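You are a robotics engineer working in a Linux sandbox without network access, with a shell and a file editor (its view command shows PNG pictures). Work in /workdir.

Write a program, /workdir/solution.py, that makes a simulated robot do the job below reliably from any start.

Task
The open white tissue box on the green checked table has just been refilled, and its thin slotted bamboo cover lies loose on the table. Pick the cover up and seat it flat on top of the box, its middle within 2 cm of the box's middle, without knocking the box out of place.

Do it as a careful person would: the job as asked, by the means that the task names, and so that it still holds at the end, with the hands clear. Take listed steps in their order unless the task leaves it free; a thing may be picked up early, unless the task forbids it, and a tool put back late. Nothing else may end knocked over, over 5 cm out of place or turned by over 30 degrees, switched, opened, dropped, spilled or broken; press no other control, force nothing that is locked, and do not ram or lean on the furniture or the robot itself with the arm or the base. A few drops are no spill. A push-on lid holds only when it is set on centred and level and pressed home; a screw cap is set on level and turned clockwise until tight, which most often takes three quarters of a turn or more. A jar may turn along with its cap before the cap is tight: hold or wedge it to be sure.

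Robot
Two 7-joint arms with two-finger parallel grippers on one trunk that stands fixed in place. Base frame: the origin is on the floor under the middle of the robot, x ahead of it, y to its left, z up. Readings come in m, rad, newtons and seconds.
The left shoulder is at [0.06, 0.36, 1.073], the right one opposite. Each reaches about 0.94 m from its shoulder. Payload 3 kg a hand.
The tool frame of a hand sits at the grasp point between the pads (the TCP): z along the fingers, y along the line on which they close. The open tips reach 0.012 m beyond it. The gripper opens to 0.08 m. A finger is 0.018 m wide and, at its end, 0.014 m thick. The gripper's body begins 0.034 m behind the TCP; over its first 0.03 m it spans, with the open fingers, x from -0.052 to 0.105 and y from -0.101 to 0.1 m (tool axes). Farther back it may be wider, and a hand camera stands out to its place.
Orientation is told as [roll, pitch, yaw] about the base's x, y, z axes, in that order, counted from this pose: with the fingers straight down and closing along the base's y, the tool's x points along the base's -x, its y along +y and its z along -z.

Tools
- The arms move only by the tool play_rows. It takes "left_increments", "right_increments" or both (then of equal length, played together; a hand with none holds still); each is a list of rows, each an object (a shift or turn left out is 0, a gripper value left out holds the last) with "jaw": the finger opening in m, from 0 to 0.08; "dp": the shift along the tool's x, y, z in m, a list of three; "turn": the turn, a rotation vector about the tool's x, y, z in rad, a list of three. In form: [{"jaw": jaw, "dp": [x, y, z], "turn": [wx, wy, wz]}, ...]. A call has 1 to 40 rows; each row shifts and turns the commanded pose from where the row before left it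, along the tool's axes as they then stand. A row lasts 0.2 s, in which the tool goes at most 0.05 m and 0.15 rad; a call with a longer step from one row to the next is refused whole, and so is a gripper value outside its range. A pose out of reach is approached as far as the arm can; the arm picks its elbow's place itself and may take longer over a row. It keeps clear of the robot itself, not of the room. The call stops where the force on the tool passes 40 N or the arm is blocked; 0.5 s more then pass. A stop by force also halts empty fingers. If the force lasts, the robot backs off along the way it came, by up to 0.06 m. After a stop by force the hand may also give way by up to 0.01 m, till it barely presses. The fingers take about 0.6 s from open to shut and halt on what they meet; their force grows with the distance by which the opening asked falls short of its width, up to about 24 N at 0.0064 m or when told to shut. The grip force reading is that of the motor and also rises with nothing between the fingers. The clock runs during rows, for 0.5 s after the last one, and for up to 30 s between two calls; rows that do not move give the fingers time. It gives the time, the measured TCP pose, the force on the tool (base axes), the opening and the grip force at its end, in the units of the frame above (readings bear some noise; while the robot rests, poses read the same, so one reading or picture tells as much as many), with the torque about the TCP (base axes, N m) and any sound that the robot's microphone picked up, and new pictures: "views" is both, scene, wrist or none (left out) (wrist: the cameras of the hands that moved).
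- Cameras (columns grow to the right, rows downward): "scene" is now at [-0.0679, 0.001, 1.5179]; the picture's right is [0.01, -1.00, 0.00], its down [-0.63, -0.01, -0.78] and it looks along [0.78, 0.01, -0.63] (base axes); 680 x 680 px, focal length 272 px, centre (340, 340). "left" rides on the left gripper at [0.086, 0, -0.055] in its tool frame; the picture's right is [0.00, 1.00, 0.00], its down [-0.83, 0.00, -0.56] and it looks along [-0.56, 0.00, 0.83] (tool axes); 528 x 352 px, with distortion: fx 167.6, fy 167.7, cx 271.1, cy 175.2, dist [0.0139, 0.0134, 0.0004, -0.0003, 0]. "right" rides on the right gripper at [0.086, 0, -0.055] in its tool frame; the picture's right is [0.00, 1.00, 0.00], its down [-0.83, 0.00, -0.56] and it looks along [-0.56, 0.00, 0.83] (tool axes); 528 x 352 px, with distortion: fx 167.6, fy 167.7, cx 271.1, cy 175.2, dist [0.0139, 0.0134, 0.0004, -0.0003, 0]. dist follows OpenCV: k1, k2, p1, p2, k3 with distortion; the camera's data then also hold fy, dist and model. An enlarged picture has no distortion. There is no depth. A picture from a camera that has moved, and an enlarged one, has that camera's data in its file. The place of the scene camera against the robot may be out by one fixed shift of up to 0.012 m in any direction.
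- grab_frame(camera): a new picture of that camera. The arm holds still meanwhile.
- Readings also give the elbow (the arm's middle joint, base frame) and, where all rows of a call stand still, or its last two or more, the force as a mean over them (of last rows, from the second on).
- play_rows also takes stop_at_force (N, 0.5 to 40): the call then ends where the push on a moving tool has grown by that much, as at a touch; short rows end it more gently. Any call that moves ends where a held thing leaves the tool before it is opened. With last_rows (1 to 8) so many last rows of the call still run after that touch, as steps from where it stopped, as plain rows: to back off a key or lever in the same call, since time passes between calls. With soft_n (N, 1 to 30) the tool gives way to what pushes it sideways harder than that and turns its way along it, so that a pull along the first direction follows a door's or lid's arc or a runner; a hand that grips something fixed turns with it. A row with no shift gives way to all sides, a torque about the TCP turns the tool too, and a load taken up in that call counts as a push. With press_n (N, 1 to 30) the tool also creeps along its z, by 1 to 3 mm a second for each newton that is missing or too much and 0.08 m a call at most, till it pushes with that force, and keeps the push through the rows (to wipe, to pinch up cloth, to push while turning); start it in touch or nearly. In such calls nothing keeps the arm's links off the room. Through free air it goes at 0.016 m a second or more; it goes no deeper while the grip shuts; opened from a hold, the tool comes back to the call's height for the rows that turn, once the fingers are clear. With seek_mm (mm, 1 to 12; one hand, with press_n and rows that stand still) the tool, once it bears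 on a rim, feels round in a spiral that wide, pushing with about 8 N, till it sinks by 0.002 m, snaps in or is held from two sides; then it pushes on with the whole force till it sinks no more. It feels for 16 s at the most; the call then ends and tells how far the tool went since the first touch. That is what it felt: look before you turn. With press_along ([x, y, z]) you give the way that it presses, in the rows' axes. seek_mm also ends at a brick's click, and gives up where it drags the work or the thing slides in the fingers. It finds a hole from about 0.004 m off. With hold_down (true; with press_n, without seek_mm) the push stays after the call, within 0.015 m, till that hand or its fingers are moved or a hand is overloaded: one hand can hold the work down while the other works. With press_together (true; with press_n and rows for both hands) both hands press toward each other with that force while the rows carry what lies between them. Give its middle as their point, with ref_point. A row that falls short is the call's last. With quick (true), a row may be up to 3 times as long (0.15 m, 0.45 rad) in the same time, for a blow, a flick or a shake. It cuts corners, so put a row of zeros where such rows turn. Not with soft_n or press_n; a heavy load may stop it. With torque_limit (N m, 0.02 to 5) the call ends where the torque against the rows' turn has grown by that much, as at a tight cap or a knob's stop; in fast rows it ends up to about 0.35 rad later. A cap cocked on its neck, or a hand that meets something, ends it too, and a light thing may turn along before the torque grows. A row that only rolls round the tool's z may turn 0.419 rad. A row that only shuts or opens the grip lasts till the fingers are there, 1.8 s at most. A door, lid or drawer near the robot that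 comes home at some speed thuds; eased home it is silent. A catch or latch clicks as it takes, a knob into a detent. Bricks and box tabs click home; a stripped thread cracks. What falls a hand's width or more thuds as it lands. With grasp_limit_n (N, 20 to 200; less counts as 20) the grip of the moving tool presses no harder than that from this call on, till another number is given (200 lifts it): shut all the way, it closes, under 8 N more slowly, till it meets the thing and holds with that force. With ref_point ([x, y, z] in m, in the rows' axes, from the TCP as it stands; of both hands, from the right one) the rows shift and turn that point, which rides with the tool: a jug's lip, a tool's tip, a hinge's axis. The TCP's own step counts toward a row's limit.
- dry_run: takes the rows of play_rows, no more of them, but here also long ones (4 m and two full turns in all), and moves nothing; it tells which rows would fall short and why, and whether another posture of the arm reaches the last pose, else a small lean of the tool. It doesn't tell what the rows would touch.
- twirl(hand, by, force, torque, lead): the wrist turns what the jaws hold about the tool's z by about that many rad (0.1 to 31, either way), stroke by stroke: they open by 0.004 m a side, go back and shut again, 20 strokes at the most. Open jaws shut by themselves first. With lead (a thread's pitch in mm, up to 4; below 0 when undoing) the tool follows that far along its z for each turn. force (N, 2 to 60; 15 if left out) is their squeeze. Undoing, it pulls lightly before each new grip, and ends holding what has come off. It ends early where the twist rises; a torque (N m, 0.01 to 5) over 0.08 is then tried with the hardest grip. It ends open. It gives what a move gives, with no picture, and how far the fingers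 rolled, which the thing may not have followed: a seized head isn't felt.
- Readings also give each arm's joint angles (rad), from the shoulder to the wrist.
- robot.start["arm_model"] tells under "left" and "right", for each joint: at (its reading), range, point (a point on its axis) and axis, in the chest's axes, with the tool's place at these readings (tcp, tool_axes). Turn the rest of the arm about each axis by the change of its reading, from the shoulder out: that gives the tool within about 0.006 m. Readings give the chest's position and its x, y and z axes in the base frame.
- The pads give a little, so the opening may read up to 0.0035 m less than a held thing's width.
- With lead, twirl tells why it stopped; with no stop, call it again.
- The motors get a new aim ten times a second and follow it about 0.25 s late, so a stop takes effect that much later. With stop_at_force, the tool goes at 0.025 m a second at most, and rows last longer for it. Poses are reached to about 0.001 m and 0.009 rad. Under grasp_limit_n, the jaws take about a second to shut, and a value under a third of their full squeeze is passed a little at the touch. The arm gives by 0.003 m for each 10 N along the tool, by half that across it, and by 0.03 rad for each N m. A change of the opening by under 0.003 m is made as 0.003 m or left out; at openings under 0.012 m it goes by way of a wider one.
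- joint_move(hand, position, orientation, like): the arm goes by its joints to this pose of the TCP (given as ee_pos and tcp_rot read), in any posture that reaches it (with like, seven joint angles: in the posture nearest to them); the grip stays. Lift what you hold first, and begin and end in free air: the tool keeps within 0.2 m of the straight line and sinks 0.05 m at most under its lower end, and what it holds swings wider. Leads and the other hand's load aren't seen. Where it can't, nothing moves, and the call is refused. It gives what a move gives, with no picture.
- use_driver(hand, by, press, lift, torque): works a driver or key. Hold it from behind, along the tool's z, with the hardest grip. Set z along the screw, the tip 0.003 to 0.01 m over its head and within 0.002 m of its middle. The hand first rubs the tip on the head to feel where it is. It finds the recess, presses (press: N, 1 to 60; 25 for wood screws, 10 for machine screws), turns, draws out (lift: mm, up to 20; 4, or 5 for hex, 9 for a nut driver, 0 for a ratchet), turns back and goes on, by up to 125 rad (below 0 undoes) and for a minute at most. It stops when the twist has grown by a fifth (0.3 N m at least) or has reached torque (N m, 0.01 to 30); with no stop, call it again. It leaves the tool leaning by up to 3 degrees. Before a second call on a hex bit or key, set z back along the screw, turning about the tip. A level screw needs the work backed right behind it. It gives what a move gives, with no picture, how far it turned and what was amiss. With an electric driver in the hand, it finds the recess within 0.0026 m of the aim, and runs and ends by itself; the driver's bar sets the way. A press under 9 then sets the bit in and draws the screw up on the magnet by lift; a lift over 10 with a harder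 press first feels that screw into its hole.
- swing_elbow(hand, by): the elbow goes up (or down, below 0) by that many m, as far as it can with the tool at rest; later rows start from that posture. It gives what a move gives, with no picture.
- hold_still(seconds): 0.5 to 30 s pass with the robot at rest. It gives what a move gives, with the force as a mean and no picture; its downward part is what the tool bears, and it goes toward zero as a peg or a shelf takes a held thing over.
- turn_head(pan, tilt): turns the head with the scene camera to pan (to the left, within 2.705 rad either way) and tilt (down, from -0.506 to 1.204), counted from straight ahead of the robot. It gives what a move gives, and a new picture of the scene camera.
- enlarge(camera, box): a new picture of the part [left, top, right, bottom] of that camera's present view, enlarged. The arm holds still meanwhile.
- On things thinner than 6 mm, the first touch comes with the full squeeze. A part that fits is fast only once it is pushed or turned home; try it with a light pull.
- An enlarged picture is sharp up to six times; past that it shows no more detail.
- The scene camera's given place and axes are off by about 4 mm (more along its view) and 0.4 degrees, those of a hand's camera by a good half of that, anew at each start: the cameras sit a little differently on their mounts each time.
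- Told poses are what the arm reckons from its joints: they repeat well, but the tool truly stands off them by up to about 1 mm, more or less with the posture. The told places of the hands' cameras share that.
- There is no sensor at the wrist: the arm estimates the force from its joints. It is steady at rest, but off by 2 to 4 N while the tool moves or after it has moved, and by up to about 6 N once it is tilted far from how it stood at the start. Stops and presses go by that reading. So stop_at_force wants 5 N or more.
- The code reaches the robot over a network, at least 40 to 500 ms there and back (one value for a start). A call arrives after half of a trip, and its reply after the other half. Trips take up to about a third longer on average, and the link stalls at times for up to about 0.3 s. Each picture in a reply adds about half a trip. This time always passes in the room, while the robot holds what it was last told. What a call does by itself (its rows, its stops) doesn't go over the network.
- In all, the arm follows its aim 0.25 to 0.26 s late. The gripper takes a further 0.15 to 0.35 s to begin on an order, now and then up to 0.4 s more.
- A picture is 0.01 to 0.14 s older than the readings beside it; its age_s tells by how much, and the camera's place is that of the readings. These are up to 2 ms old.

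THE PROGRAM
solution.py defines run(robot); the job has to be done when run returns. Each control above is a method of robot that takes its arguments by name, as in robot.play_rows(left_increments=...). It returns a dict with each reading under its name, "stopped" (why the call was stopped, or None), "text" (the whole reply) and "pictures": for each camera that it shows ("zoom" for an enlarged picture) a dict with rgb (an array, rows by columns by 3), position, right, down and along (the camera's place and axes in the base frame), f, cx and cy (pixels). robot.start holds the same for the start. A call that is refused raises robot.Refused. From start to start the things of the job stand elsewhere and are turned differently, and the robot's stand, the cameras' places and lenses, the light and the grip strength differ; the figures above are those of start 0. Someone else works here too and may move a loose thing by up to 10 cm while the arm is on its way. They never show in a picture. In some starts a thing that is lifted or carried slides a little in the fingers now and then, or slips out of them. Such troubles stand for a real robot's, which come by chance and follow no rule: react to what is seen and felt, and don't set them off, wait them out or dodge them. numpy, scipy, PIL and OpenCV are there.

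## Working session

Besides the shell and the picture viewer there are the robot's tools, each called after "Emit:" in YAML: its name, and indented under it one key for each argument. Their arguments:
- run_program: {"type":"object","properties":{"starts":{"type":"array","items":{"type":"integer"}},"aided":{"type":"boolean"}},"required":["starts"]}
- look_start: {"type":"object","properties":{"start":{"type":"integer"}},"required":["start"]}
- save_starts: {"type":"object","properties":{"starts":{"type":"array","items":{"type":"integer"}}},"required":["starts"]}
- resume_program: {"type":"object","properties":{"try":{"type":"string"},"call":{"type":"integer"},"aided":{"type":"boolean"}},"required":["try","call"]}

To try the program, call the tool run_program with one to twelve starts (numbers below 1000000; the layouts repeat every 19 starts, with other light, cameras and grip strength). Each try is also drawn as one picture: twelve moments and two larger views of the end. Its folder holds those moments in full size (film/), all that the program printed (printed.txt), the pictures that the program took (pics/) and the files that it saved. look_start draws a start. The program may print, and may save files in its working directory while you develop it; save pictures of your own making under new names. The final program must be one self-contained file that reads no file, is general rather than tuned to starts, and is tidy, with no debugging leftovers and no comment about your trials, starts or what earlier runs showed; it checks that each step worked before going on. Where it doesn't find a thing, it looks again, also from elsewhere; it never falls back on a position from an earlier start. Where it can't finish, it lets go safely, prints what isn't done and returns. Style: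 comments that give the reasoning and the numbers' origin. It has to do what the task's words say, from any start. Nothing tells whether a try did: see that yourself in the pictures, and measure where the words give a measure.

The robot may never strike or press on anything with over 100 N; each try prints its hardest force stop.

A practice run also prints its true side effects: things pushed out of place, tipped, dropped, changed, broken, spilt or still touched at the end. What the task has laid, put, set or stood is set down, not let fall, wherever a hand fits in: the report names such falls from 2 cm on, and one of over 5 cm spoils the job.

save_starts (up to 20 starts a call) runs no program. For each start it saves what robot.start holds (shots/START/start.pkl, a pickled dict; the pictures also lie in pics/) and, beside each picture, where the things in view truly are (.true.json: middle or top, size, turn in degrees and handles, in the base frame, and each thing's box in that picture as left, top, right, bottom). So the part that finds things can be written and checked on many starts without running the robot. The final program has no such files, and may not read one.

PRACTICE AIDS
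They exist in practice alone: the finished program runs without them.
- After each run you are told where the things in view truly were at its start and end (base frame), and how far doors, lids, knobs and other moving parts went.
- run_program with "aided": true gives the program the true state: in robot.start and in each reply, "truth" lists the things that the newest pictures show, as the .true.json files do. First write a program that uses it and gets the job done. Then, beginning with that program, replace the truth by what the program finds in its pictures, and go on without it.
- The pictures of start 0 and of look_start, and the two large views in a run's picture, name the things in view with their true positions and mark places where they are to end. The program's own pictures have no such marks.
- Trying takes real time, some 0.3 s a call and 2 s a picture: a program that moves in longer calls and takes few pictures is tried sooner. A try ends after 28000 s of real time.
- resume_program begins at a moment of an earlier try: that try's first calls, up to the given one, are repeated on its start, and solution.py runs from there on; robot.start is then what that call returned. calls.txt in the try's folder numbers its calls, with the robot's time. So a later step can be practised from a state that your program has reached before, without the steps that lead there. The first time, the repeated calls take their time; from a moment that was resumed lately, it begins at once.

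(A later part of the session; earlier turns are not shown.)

View /workdir/my/scenes.png

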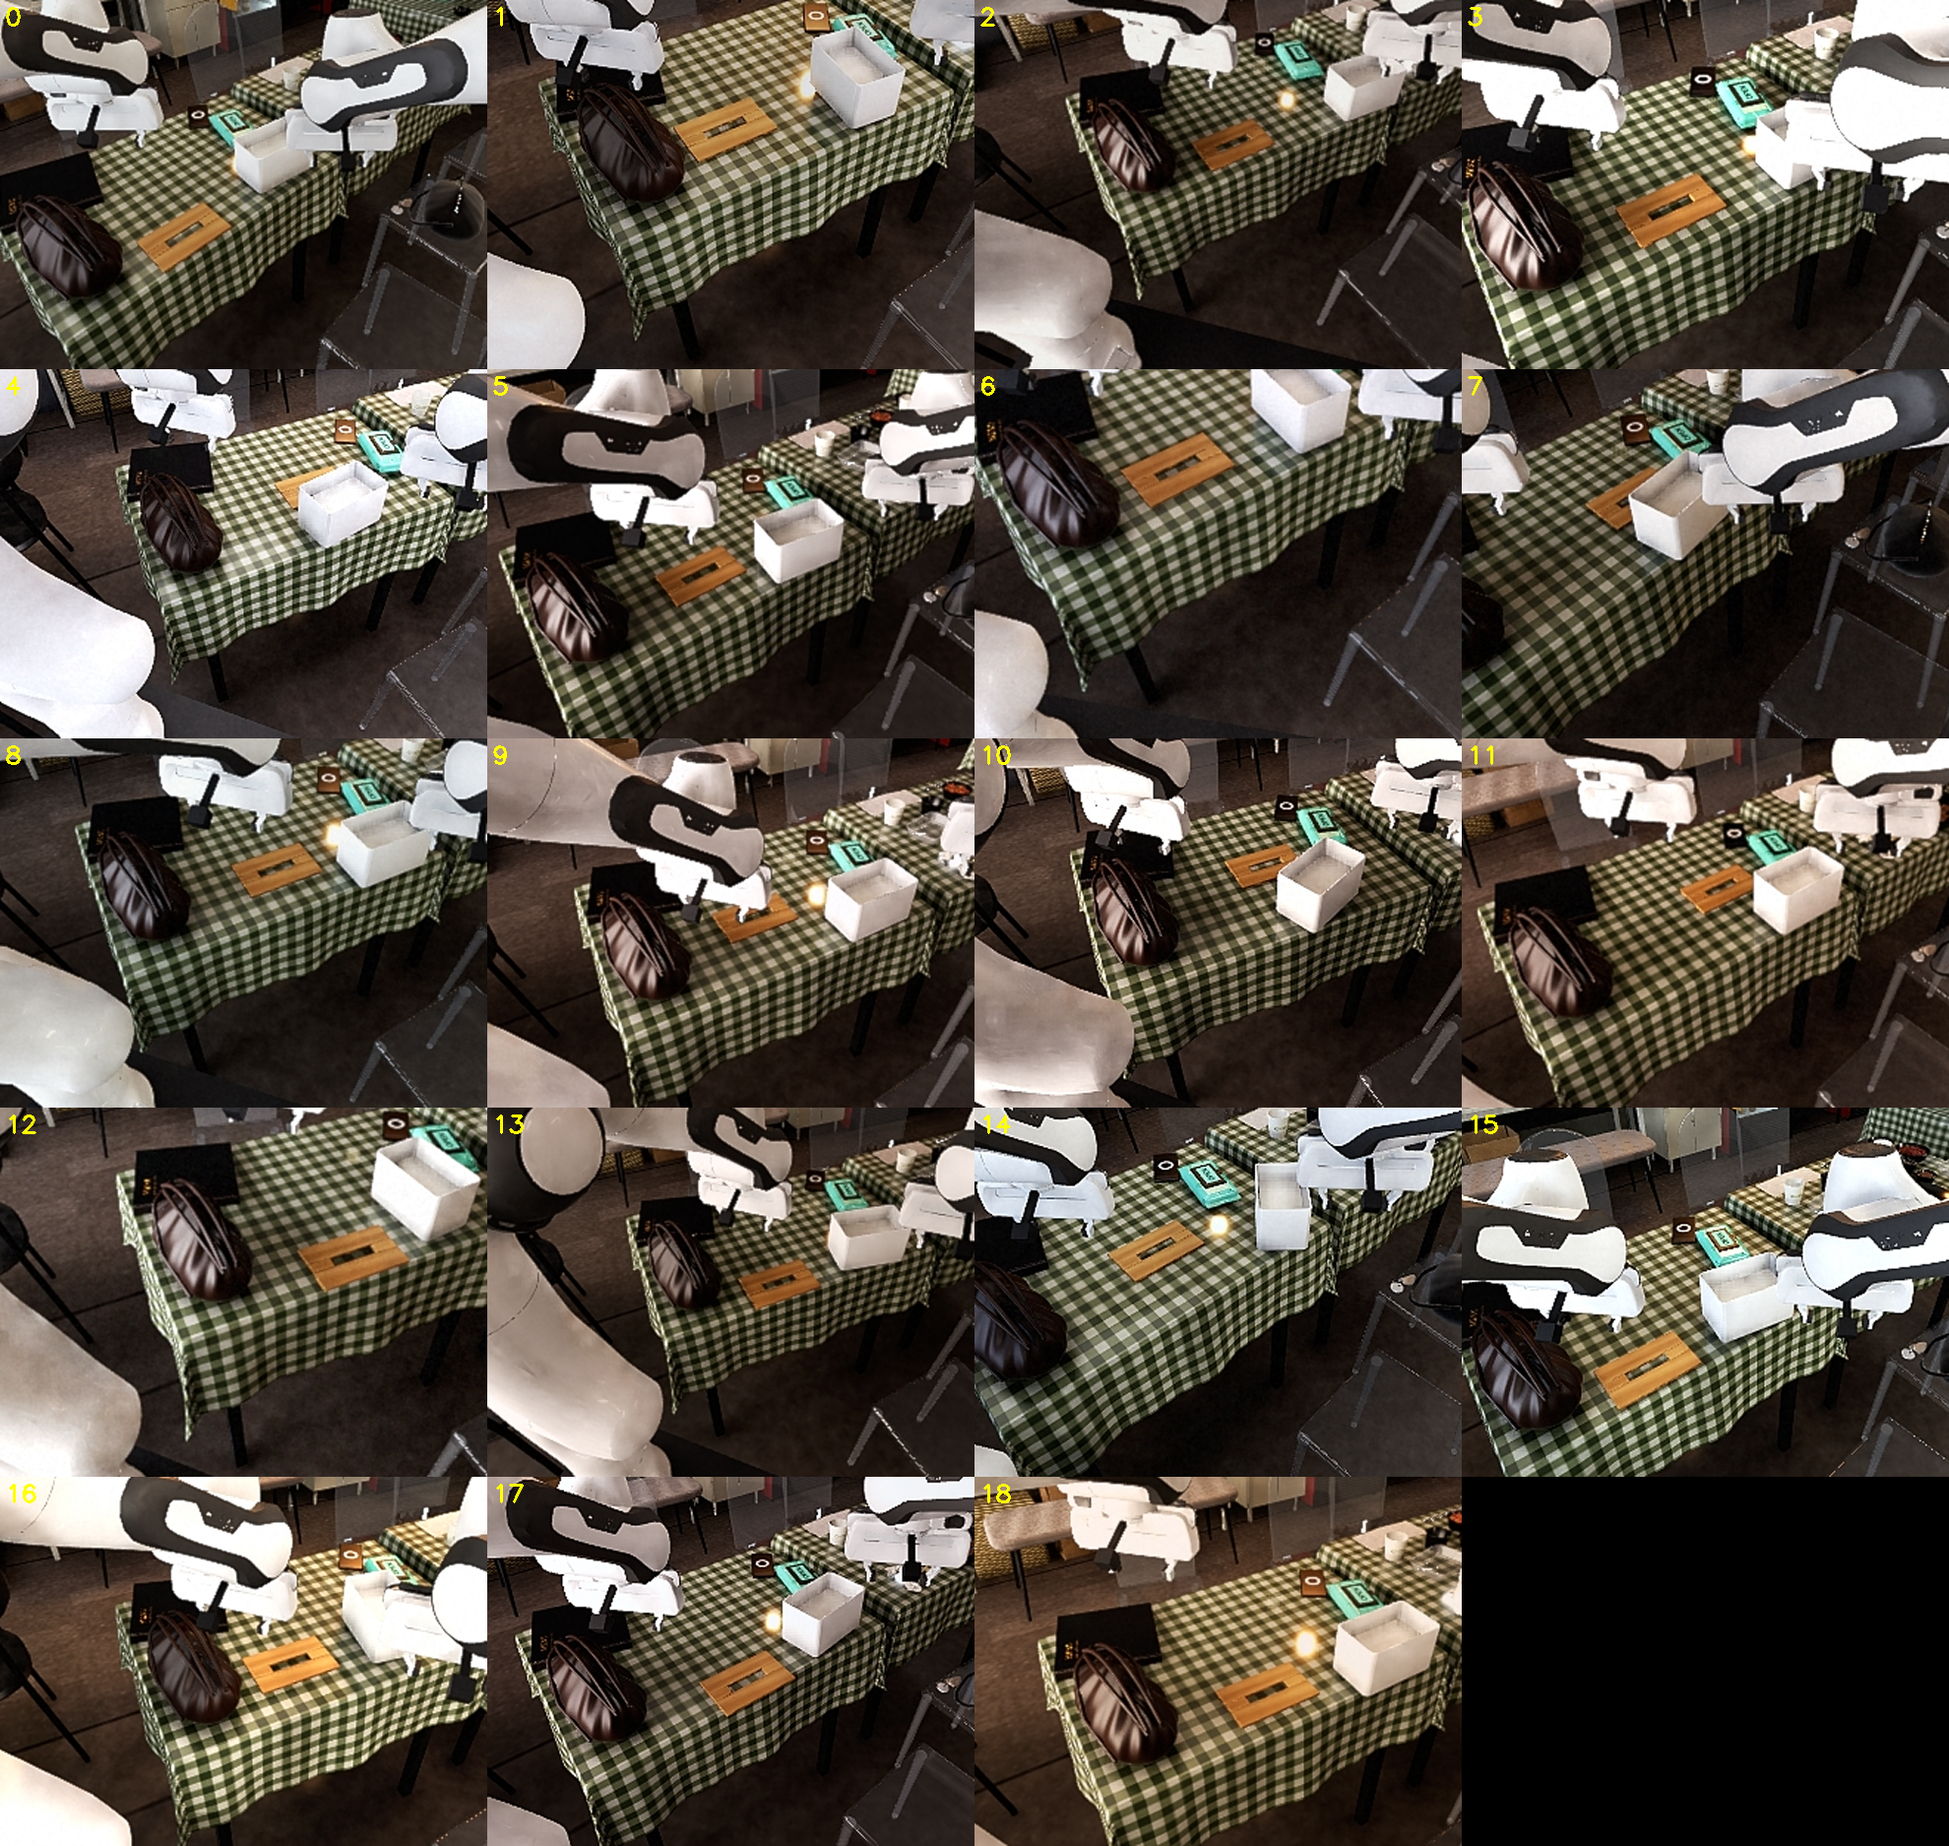

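View /workdir/my/lefts.png

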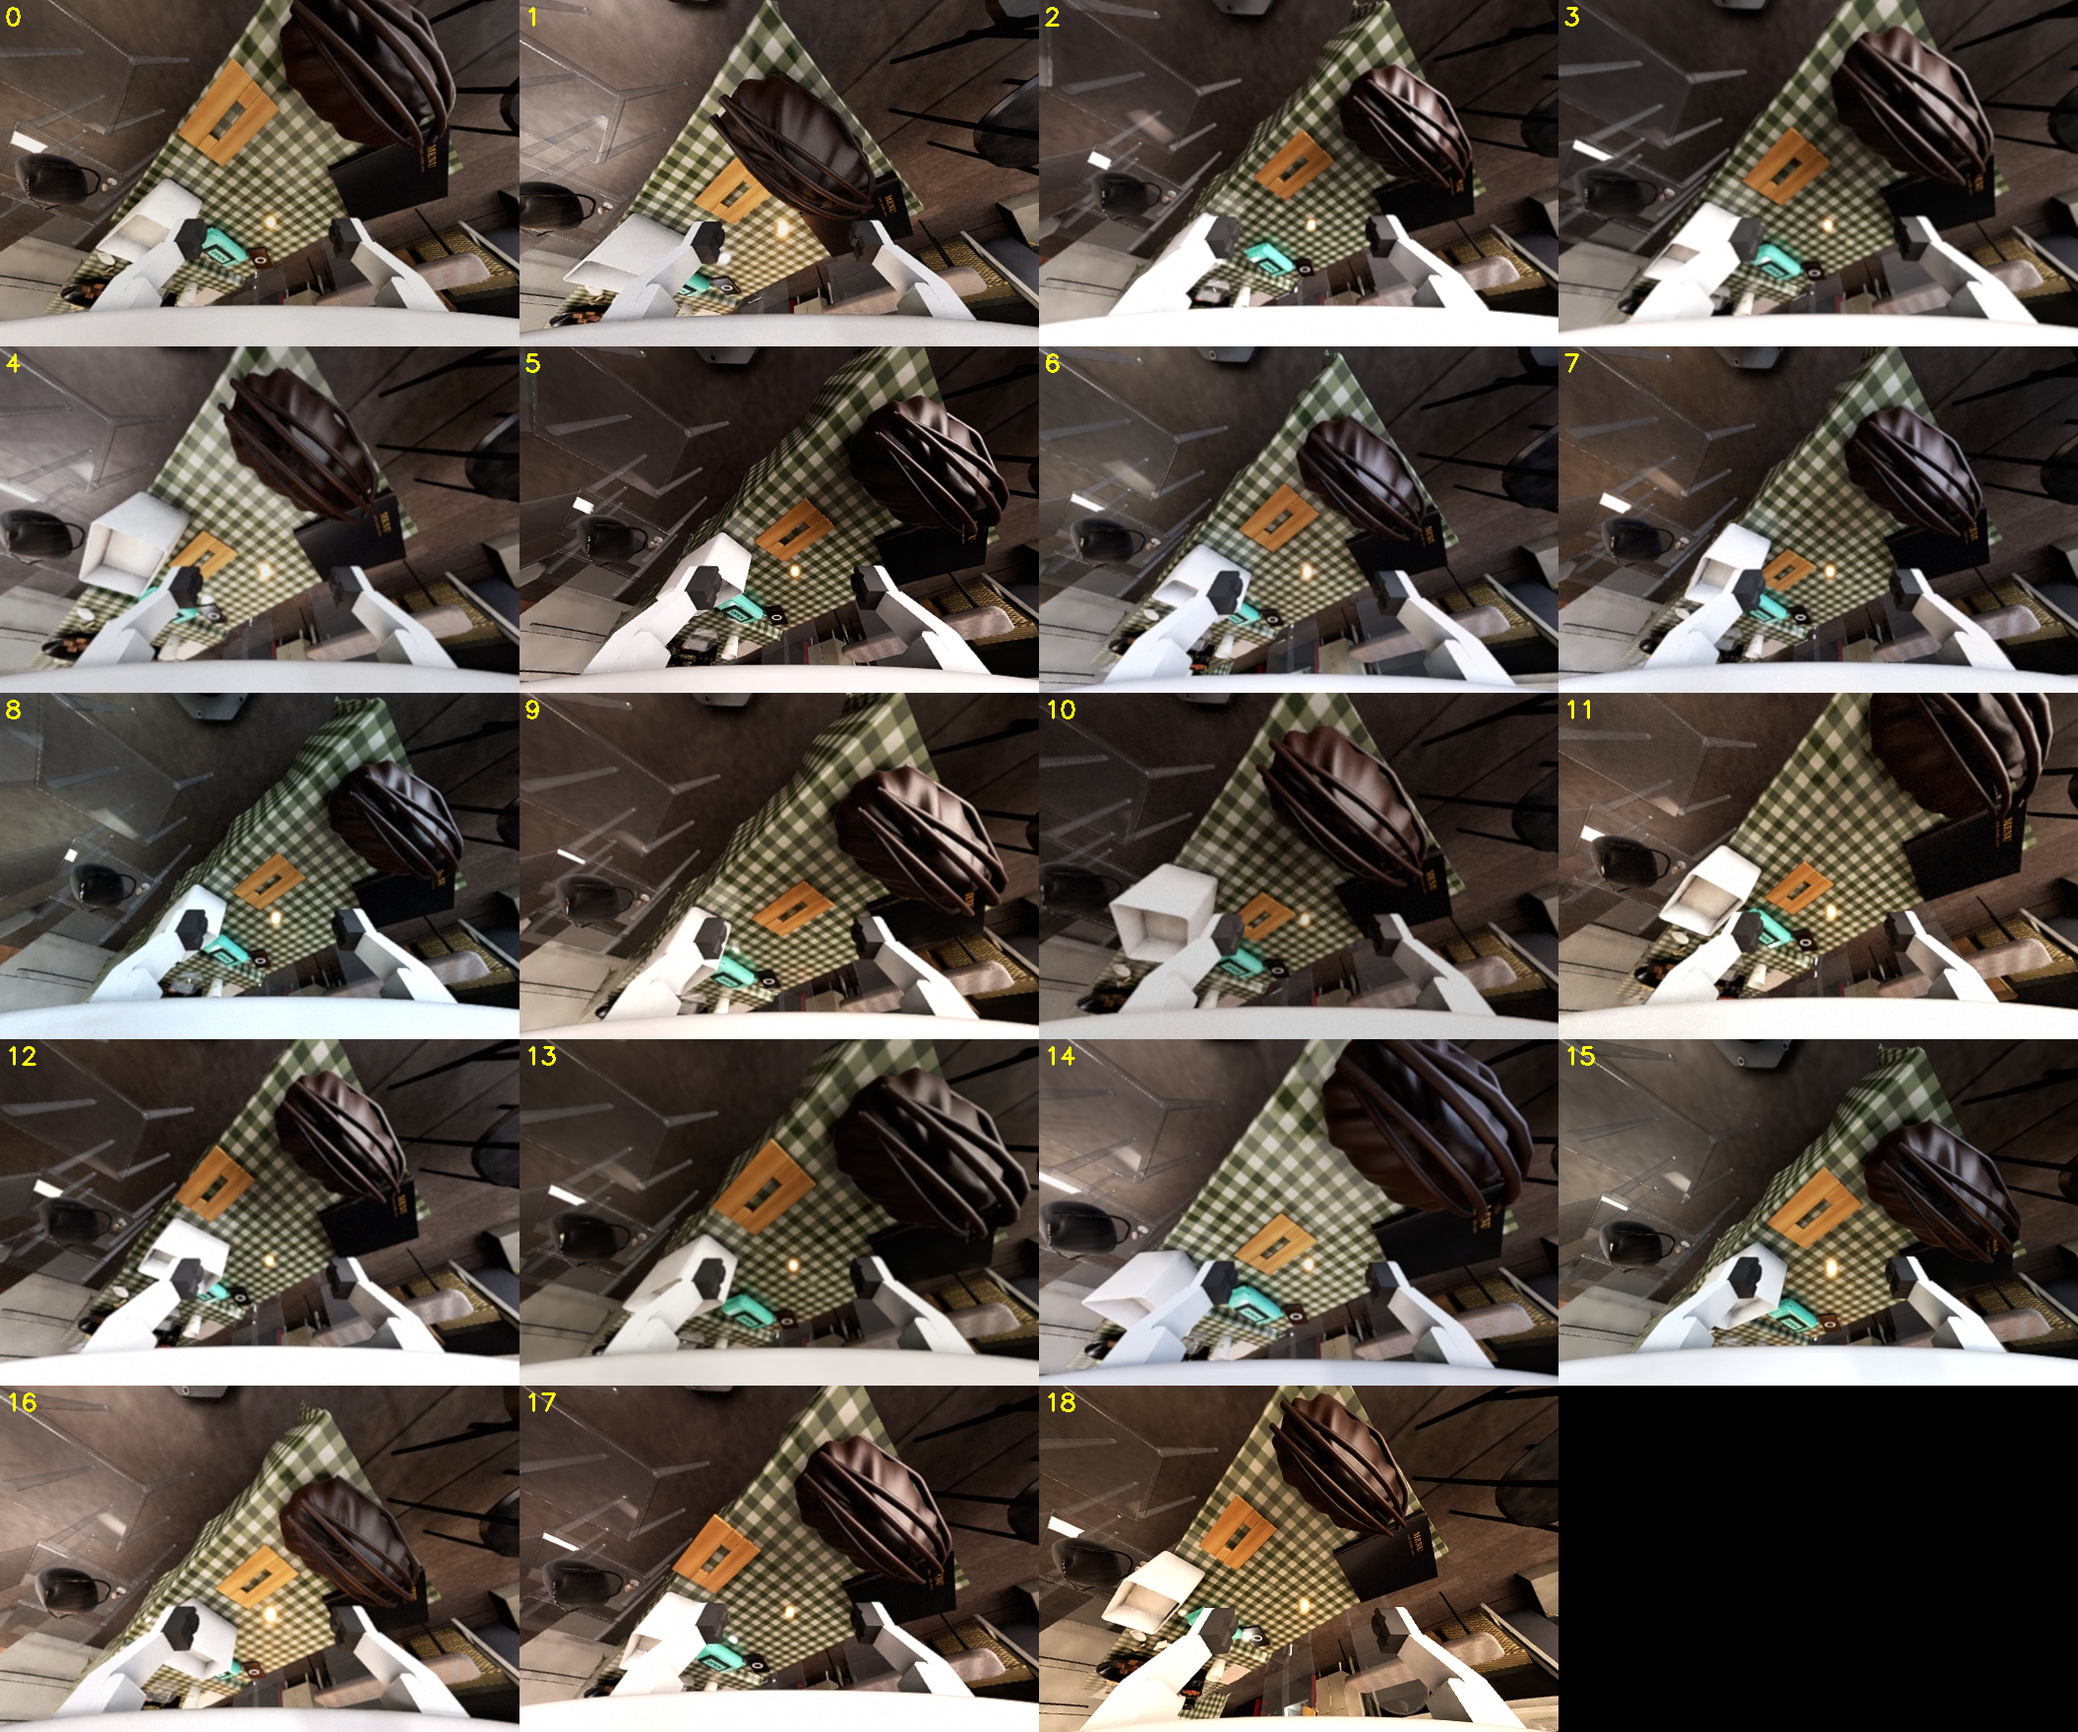

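```bash
cd /workdir; cat > solution.py <<'EOF'
import numpy as np, pickle
def run(robot):
    s=robot.start
    for t in s['truth']['things'] if isinstance(s['truth'],dict) else s['truth']:
        print(t)
    print(type(s['truth']))
    r=robot.enlarge(camera='scene',box=[230,345,320,435]); print(r['text']); print({k:v for k,v in r['pictures']['zoom'].items() if k!='rgb'}, r['pictures']['zoom']['rgb'].shape)
    r=robot.enlarge(camera='scene',box=[290,290,380,380])
    r=robot.enlarge(camera='left',box=[170,50,290,170]); print({k:v for k,v in r['pictures']['zoom'].items() if k!='rgb'}, r['pictures']['zoom']['rgb'].shape)
    r=robot.enlarge(camera='left',box=[0,0,528,352]); print({k:v for k,v in r['pictures']['zoom'].items() if k!='rgb'}, r['pictures']['zoom']['rgb'].shape)
    r=robot.enlarge(camera='left',box=[140,190,400,352]); print({k:v for k,v in r['pictures']['zoom'].items() if k!='rgb'}, r['pictures']['zoom']['rgb'].shape)
    r=robot.dry_run(left_increments=[{'dp':[-0.4,0,0]}]); print(r)
    r=robot.dry_run(left_increments=[{'dp':[-0.1,0,0]}]); print(r)
    r=robot.play_rows(left_increments=[{'dp':[-0.02,-0.03,0.0]}]*4,views='wrist'); print(r['text']); print(r.keys())
    r=robot.play_rows(left_increments=[{'dp':[0,0,0.0],'jaw':0.0}]*1,views='wrist'); print(r['text'])
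    r=robot.enlarge(camera='left',box=[140,190,400,352])
    r=robot.turn_head(pan=0.2,tilt=0.75); print(r['text'])
EOF
```

```text
(no output)
```

Emit:
run_program:
  starts: [0]
  aided: true

```text
start 0: the program ran to its end; ended at 10 s after 11 calls; force stops 0; side effects: none; picture: runs/002_start0/film.png
truly, at the start (base frame, m): bamboo tissue box cover middle [0.604, 0.25, 0.754], turned -45.0 degrees; tissue box middle [0.865, 0.031, 0.812], turned -50.0 degrees; leather handbag middle [0.518, 0.489, 0.837], turned 52.0 degrees
truly, at the end (base frame, m): bamboo tissue box cover middle [0.604, 0.25, 0.754], turned -45.0 degrees; tissue box middle [0.865, 0.031, 0.812], turned -50.0 degrees; leather handbag middle [0.518, 0.489, 0.837], turned 52.0 degrees
s: [0.5442, -0.1018, 1.0396]
right_tcp_rot: [0.0, 0.0, 0.002]
right_contact_force: [0.4, 0.1, -0.3]
right_torque: [0.04, 0.06, 0.1]
right_width: 0.08
right_grip_force: 0.1
right_joint angles: [0.414, 0.035, 0.077, 2.11, -0.003, 0.995, 0.49]
right_elbow: [0.1431, -0.3171, 1.386]
left joints allow a turn about the tool's z of: [4.014, -1.745]
chest position: [-0.0002, 0.0002, 1.073]
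chest axes: [[1.0, 0.0, 0.0001], [0.0, 1.0, -0.0001], [-0.0001, 0.0001, 1.0]]
head pan, tilt: [0.01, 0.675]
dict_keys(['stopped', 'text', 'time_s', 'left_ee_pos', 'left_tcp_rot', 'left_contact_force', 'left_torque', 'left_width', 'left_grip_force', 'left_joint angles', 'left_elbow', 'right_ee_pos', 'right_tcp_rot', 'right_contact_force', 'right_torque', 'right_width', 'right_grip_force', 'right_joint angles', 'right_elbow', "left joints allow a turn about the tool's z of", 'chest position', 'chest axes', 'head pan, tilt', 'truth', 'pictures'])
time_s: 7.4
left_ee_pos: [0.66, 0.2183, 1.0596]
left_tcp_rot: [0.0, 0.0, 0.002]
left_contact_force: [-0.9, 0.7, -1.2]
left_mean force: [-0.8, 0.72, -1.25]
left_torque: [-0.18, -0.12, 0.07]
left_width: 0.0
left_grip_force: 18.1
left_joint angles: [0.152, 0.216, 0.087, 1.819, -0.021, 1.108, 0.248]
left_elbow: [0.2049, 0.331, 1.364]
right_ee_pos: [0.5443, -0.102, 1.0396]
right_tcp_rot: [0.0, 0.0, 0.002]
right_contact_force: [0.5, 0.1, -0.3]
right_mean force: [0.53, 0.14, -0.32]
right_torque: [0.03, 0.1, 0.1]
right_width: 0.08
right_grip_force: 0.1
right_joint angles: [0.414, 0.035, 0.077, 2.11, -0.003, 0.997, 0.49]
right_elbow: [0.1431, -0.3171, 1.386]
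left joints allow a turn about the tool's z of: [4.014, -1.745]
chest position: [0.0, 0.0001, 1.073]
chest axes: [[1.0, 0.0, 0.0], [0.0, 1.0, 0.0], [0.0, 0.0, 1.0]]
head pan, tilt: [0.01, 0.675]
time_s: 9.7
left_ee_pos: [0.66, 0.2183, 1.0596]
left_tcp_rot: [0.0, 0.0, 0.002]
left_contact_force: [-0.8, 0.6, -1.2]
left_torque: [-0.17, -0.1, 0.07]
left_width: 0.0
left_grip_force: 17.6
left_joint angles: [0.152, 0.216, 0.087, 1.819, -0.021, 1.108, 0.248]
left_elbow: [0.2049, 0.331, 1.364]
right_ee_pos: [0.5443, -0.102, 1.0396]
right_tcp_rot: [0.0, 0.0, 0.002]
right_contact_force: [0.6, 0.1, -0.3]
right_torque: [0.03, 0.1, 0.1]
right_width: 0.08
right_grip_force: 0.1
right_joint angles: [0.414, 0.035, 0.077, 2.11, -0.003, 0.997, 0.49]
right_elbow: [0.1431, -0.3171, 1.386]
chest position: [0.0, 0.0001, 1.073]
chest axes: [[1.0, 0.0, 0.0], [0.0, 1.0, 0.0], [0.0, 0.0, 1.0]]
head pan, tilt: [0.202, 0.75]
```

```bash
cd /workdir; ls runs/002_start0 runs/002_start0/*/; cat runs/002_start0/printed.txt | cut -c1-600| head -22; cat runs/002_start0/calls.txt | cut -c1-200
```

```text
runs/002_start0:
calls.txt
film
film.png
pics
printed.txt
solution.py

runs/002_start0/film/:
00_0s.png
01_0s.png
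02_5s.png
03_5s.png
04_5s.png
05_5s.png
06_10s.png
07_10s.png
08_10s.png
09_10s.png
10_10s.png
11_10s.png

runs/002_start0/pics/:
000_left.json
000_left.png
000_right.json
000_right.png
000_scene.json
000_scene.png
001_zoom.json
001_zoom.png
002_zoom.json
002_zoom.png
003_zoom.json
003_zoom.png
004_zoom.json
004_zoom.png
005_zoom.json
005_zoom.png
008_left.json
008_left.png
010_left.json
010_left.png
011_zoom.json
011_zoom.png
012_scene.json
012_scene.png
{'name': 'bamboo tissue box cover', 'centre': [0.604, 0.25, 0.754], 'size': [0.2, 0.125, 0.008], 'yaw': -45.0, 'tilt': 0, 'foot_top_z': [0.75, 0.758]}
{'name': 'tissue box', 'centre': [0.865, 0.031, 0.812], 'size': [0.2, 0.125, 0.125], 'yaw': -50.0, 'tilt': 0, 'foot_top_z': [0.75, 0.875]}
{'name': 'leather handbag', 'centre': [0.518, 0.489, 0.837], 'size': [0.288, 0.169, 0.175], 'yaw': 52.0, 'tilt': 0, 'foot_top_z': [0.75, 0.925]}
<class 'list'>
7.56 times; it has an f, cx and cy of its own
{'position': array([-6.7900e-02,  1.0000e-03,  1.5179e+00]), 'right': array([ 0.0101, -0.9999,  0.    ]), 'down': array([-0.6258, -0.0063, -0.7799]), 'along': array([ 0.7799,  0.0079, -0.6258]), 'f': 2059.0, 'cx': 831.1, 'cy': -37.8, 'age_s': 0.022} (680, 680, 3)
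{'position': array([0.4939, 0.3375, 1.1127]), 'right': array([-1.3e-03,  1.0e+00,  4.0e-04]), 'down': array([8.275e-01, 8.000e-04, 5.614e-01]), 'along': array([ 0.5614,  0.0011, -0.8275]), 'f': 500.5, 'cx': 385.5, 'cy': 369.5, 'age_s': 0.016} (354, 528, 3)
{'position': array([0.4939, 0.3375, 1.1127]), 'right': array([-1.3e-03,  1.0e+00,  4.0e-04]), 'down': array([8.275e-01, 8.000e-04, 5.614e-01]), 'along': array([ 0.5614,  0.0011, -0.8275]), 'f': 173.7, 'cx': 265.8, 'cy': 176.4, 'age_s': 0.041} (354, 528, 3)
{'position': array([0.4939, 0.3375, 1.1127]), 'right': array([-1.3e-03,  1.0e+00,  5.0e-04]), 'down': array([8.275e-01, 8.000e-04, 5.614e-01]), 'along': array([ 0.5614,  0.0011, -0.8275]), 'f': 344.9, 'cx': 265.8, 'cy': -0.1, 'age_s': 0.029} (354, 528, 3)
{'stopped': None, 'text': 'left hand would fall short: row 1 (row 1: the arm is stretched; short by 0.14 m and 0.0 rad; no clear posture reaches the last pose from here)', 'left hand would fall short': 'row 1 (row 1: the arm is stretched; short by 0.14 m and 0.0 rad; no clear posture reaches the last pose from here)', 'truth': [{'name': 'bamboo tissue box cover', 'centre': [0.604, 0.25, 0.754], 'size': [0.2, 0.125, 0.008], 'yaw': -45.0, 'tilt': 0, 'foot_top_z': [0.75, 0.758]}, {'name': 'tissue box', 'centre': [0.865, 0.031, 0.812], 'size': [0.2, 0.125, 0.125], 'yaw': -50.0, 'tilt': 0, 'foot_to
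{'stopped': None, 'text': 'every row is in reach', 'every row is in reach': '', 'truth': [{'name': 'bamboo tissue box cover', 'centre': [0.604, 0.25, 0.754], 'size': [0.2, 0.125, 0.008], 'yaw': -45.0, 'tilt': 0, 'foot_top_z': [0.75, 0.758]}, {'name': 'tissue box', 'centre': [0.865, 0.031, 0.812], 'size': [0.2, 0.125, 0.125], 'yaw': -50.0, 'tilt': 0, 'foot_top_z': [0.75, 0.875]}, {'name': 'leather handbag', 'centre': [0.518, 0.489, 0.837], 'size': [0.288, 0.169, 0.175], 'yaw': 52.0, 'tilt': 0, 'foot_top_z': [0.75, 0.925]}], 'pictures': {}}
time_s: 5.2
left_ee_pos: [0.6602, 0.2178, 1.0594]
left_tcp_rot: [0.003, 0.002, 0.002]
left_contact_force: [-0.8, 1.5, -0.8]
left_torque: [-0.22, -0.16, 0.04]
left_width: 0.08
left_grip_force: 0.1
left_joint angles: [0.154, 0.22, 0.087, 1.813, -0.023, 1.114, 0.25]
left_elbow: [0.2059, 0.3302, 1.364]
right_ee_pos: [0.5442, -0.1018, 1.0396]
right_tcp_rot: [0.0, 0.0, 0.002]
1 0.2 s enlarge
2 0.8 s enlarge
3 1.4 s enlarge
4 1.9 s enlarge
5 2.5 s enlarge
6 3.1 s dry_run
7 3.5 s dry_run
8 5.2 s play_rows
9 7.4 s play_rows
10 8.0 s enlarge
11 9.7 s turn_head
```

```bash
cd /workdir; python3 -c "
import cv2,numpy as np
P='runs/002_start0/pics/'
a=[cv2.imread(P+n) for n in ['001_zoom.png','002_zoom.png']]
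b=[cv2.resize(cv2.imread(P+n),(680,454)) for n in ['003_zoom.png','005_zoom.png','008_left.png','011_zoom.png']]
cv2.imwrite('my/a.png',np.vstack([np.hstack(a),np.hstack(b[:2]),np.hstack(b[2:])]))
im=cv2.imread('start0/pics/000_scene.png')[315:345,440:600]
cv2.imwrite('my/b.png',cv2.resize(im,None,fx=6,fy=6,interpolation=cv2.INTER_NEAREST))
"
```

```text
(no output)
```

View /workdir/my/a.png

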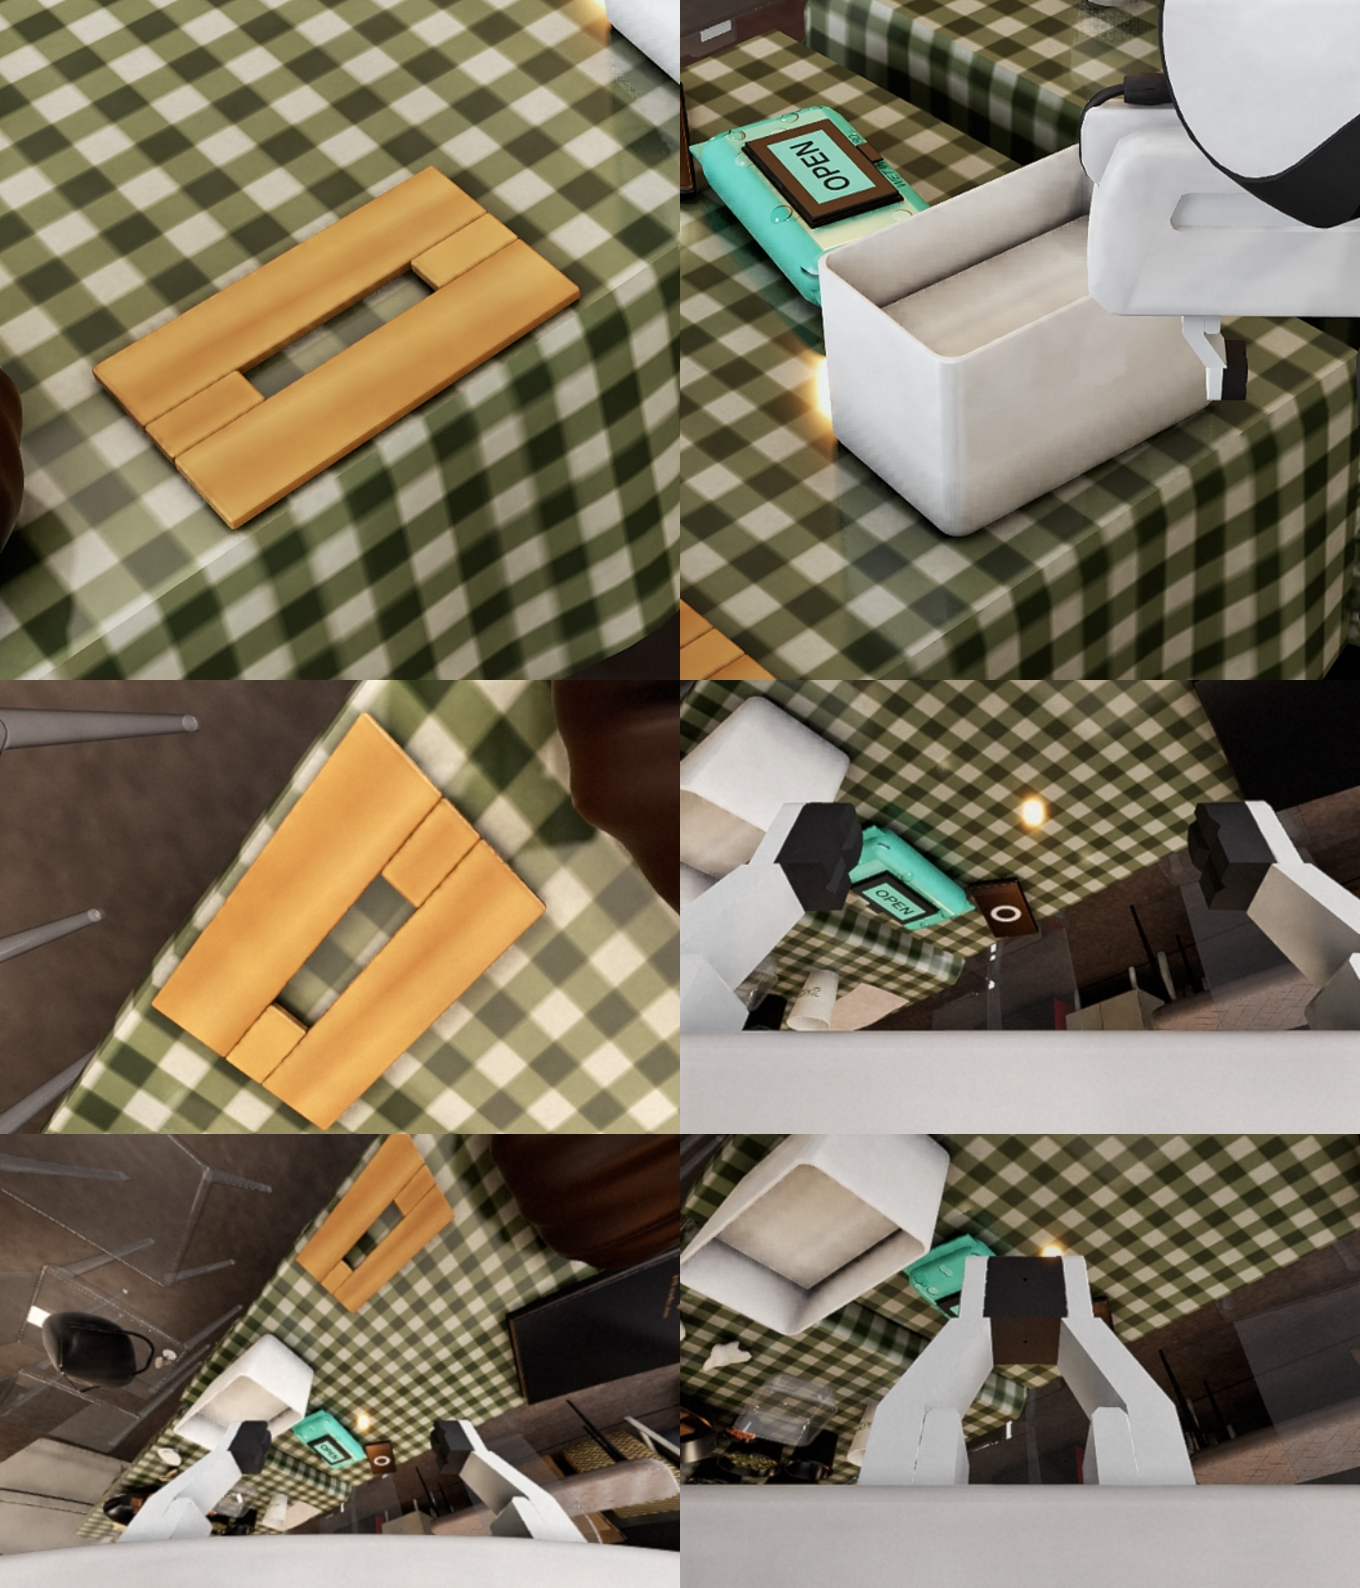

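View /workdir/my/b.png

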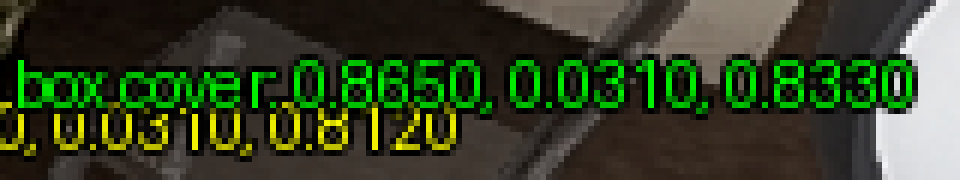

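```bash
cd /workdir; cat > my/util.py <<'EOF'
import cv2,json,numpy as np
def load(path):
    c=json.load(open(path+'.json'))
    for k in('position','right','down','along'): c[k]=np.array(c[k])
    c['rgb']=cv2.imread(path+'.png')[...,::-1].copy()
    return c
def project(p,P):
    d=np.asarray(P,float)-p['position']
    z=d@p['along']; x=d@p['right']/z; y=d@p['down']/z
    if p.get('dist') is not None:
        k1,k2,p1,p2,k3=p['dist']; r2=x*x+y*y; g=1+k1*r2+k2*r2**2+k3*r2**3
        x,y=x*g+2*p1*x*y+p2*(r2+2*x*x),y*g+p1*(r2+2*y*y)+2*p2*x*y
    return np.stack([p['cx']+p['f']*x,p['cy']+p.get('fy',p['f'])*y],-1)
def rect(p,c,yaw,z,hx=0.13,hy=0.09,res=0.00025):
    u,v=np.meshgrid(np.arange(-hx,hx,res),np.arange(hy,-hy,-res))
    a=np.radians(yaw)
    P=np.stack([c[0]+u*np.cos(a)-v*np.sin(a),c[1]+u*np.sin(a)+v*np.cos(a),0*u+z],-1)
    q=project(p,P).astype(np.float32)-0.5
    return cv2.remap(p['rgb'],q[...,0],q[...,1],cv2.INTER_LINEAR)
EOF
python3 -c "
import sys; sys.path.insert(0,'my')
from util import *
P='runs/002_start0/pics/'
o=[]
for n in ['003_zoom','001_zoom']:
    im=rect(load(P+n),(0.604,0.25),-45,0.758)
    cv2.rectangle(im,(120,110),(920,610),(0,0,255),1)
    cv2.rectangle(im,(320,304),(720,416),(0,0,255),1)
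    o.append(im)
cv2.imwrite('my/a.png',np.hstack(o)[...,::-1])
"
```

```text
(no output)
```

View /workdir/my/a.png

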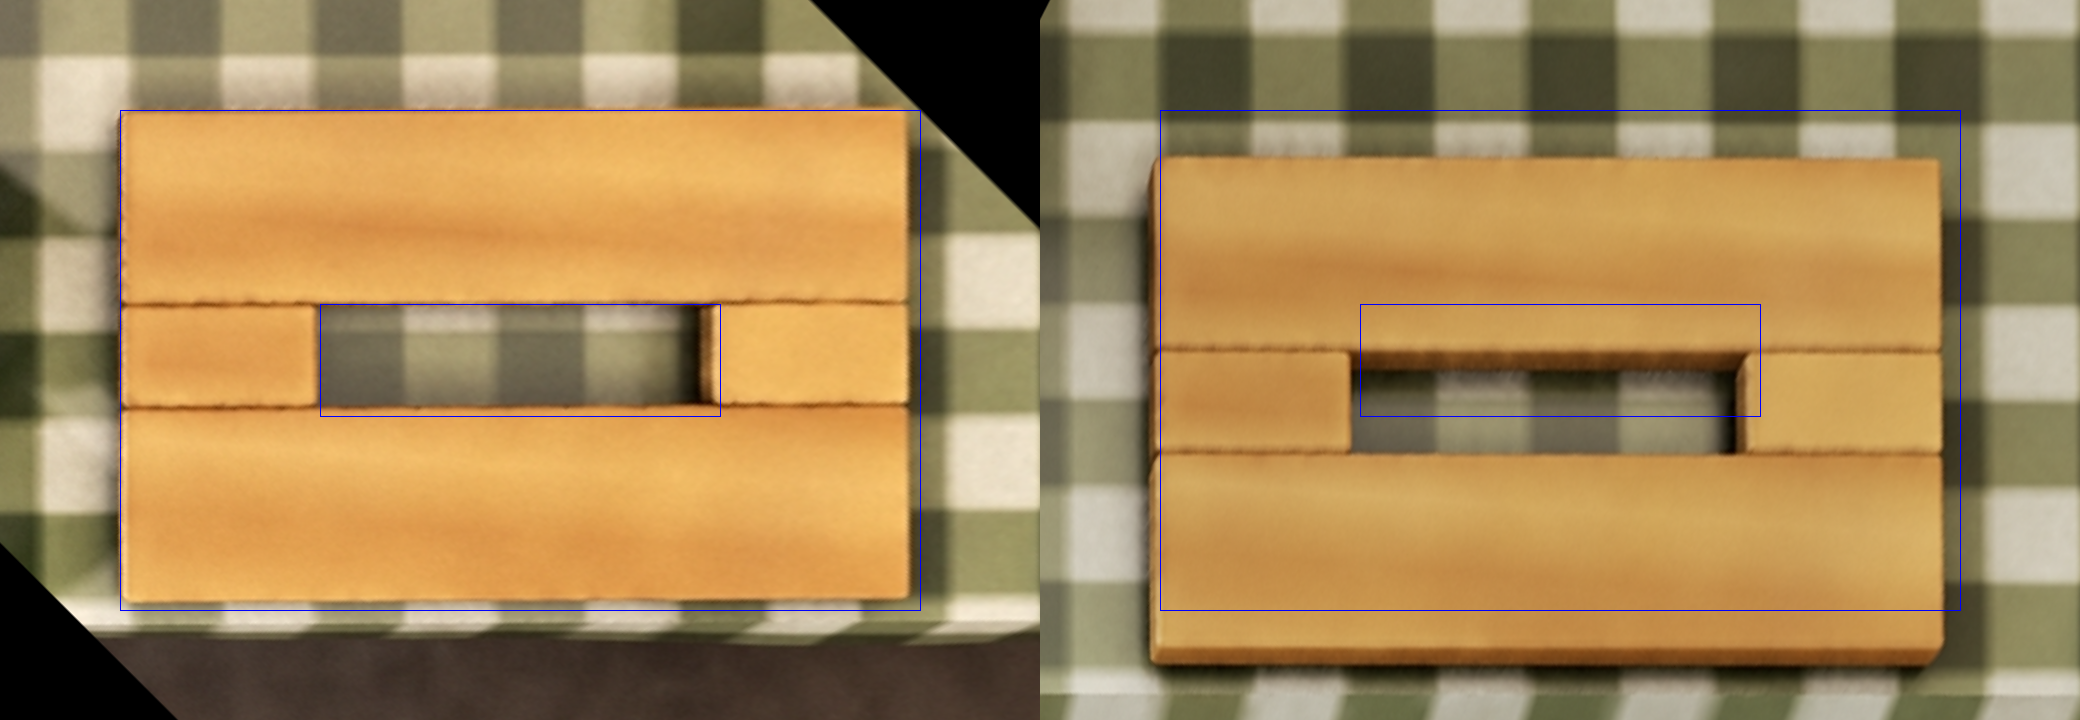

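```bash
cd /workdir; cat > my/reach.py <<'EOF'
import json,numpy as np
def truth(i):
    seen={}
    for c in ['scene','left','right']:
        for o in json.load(open(f'shots/{i}/pics/000_{c}.true.json'))['things']: seen[o['name']]=o
    return seen
SH={'L':np.array([0.06,0.36,1.073]),'R':np.array([0.06,-0.36,1.073])}
def wrist(sh,p,z):
    c=p-0.207*z; d=sh-c; al=d@z; r=np.linalg.norm(d-al*z)
    return np.hypot(al,r-0.088)
def pose(c,yaw,zt,side,s,tilt):
    d=np.array([np.cos(yaw),np.sin(yaw),0]); n=np.array([-d[1],d[0],0])
    z=np.sin(tilt)*d+np.array([0,0,-np.cos(tilt)])
    tip=np.array([c[0],c[1],zt+0.001+0.009*abs(np.sin(tilt))])+side*0.0378*n-s*d
    return tip-0.012*z,z
if __name__=='__main__':
  for i in range(19):
    t=truth(i); c=t['bamboo tissue box cover']; b=t['tissue box']; g=t['leather handbag']
    out=f"{i:2d} bag {np.hypot(*(np.array(c['centre'])-g['centre'])[:2]):.2f} box {np.hypot(*(np.array(c['centre'])-b['centre'])[:2]):.2f}"
    for a in 'LR':
        out+=' | '+a
        for s in (0,0.02,0.035):
            best=None
            for tilt in range(0,50):
                m=min(max(wrist(SH[a],*pose(c['centre'],np.radians(c['yaw']+f1),0.75,side,s,np.radians(tilt))),wrist(SH[a],*pose(b['centre'],np.radians(b['yaw']+f2),0.875,side,s,np.radians(tilt)))) for f1 in(0,180) for f2 in (0,180) for side in(-1,1))
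                if m<0.708: best=tilt;break
            out+=f' {best}' if best is not None else f' x({m:.3f})'
    print(out)
EOF
python3 my/reach.py
```

```text
 0 bag 0.25 box 0.34 | L 18 12 8 | R x(0.746) x(0.744) x(0.747)
 1 bag 0.22 box 0.32 | L 34 28 23 | R x(0.821) x(0.825) x(0.828)
 2 bag 0.27 box 0.43 | L x(0.745) x(0.727) x(0.713) | R x(0.762) x(0.767) x(0.770)
 3 bag 0.28 box 0.34 | L 14 8 4 | R x(0.781) x(0.785) x(0.784)
 4 bag 0.41 box 0.15 | L 0 0 0 | R x(0.855) x(0.856) x(0.857)
 5 bag 0.30 box 0.26 | L 0 0 0 | R x(0.802) x(0.805) x(0.808)
 6 bag 0.23 box 0.30 | L 7 1 0 | R x(0.785) x(0.788) x(0.790)
 7 bag 0.48 box 0.16 | L 0 0 0 | R x(0.851) x(0.851) x(0.852)
 8 bag 0.33 box 0.27 | L 2 0 0 | R x(0.799) x(0.803) x(0.806)
 9 bag 0.31 box 0.30 | L 16 10 6 | R x(0.853) x(0.856) x(0.858)
10 bag 0.40 box 0.19 | L 0 0 0 | R x(0.905) x(0.908) x(0.910)
11 bag 0.47 box 0.22 | L 17 11 6 | R x(0.877) x(0.877) x(0.877)
12 bag 0.32 box 0.23 | L x(0.714) x(0.711) x(0.709) | R x(0.736) x(0.722) x(0.712)
13 bag 0.27 box 0.29 | L 10 4 0 | R x(0.777) x(0.780) x(0.782)
14 bag 0.37 box 0.32 | L 30 23 18 | R x(0.858) x(0.861) x(0.863)
15 bag 0.24 box 0.28 | L 0 0 0 | R x(0.741) x(0.746) x(0.751)
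16 bag 0.23 box 0.25 | L 16 11 7 | R x(0.802) x(0.806) x(0.809)
17 bag 0.35 box 0.28 | L 25 18 14 | R 36 29 24
18 bag 0.31 box 0.29 | L 34 25 20 | R x(0.749) x(0.751) x(0.753)
```

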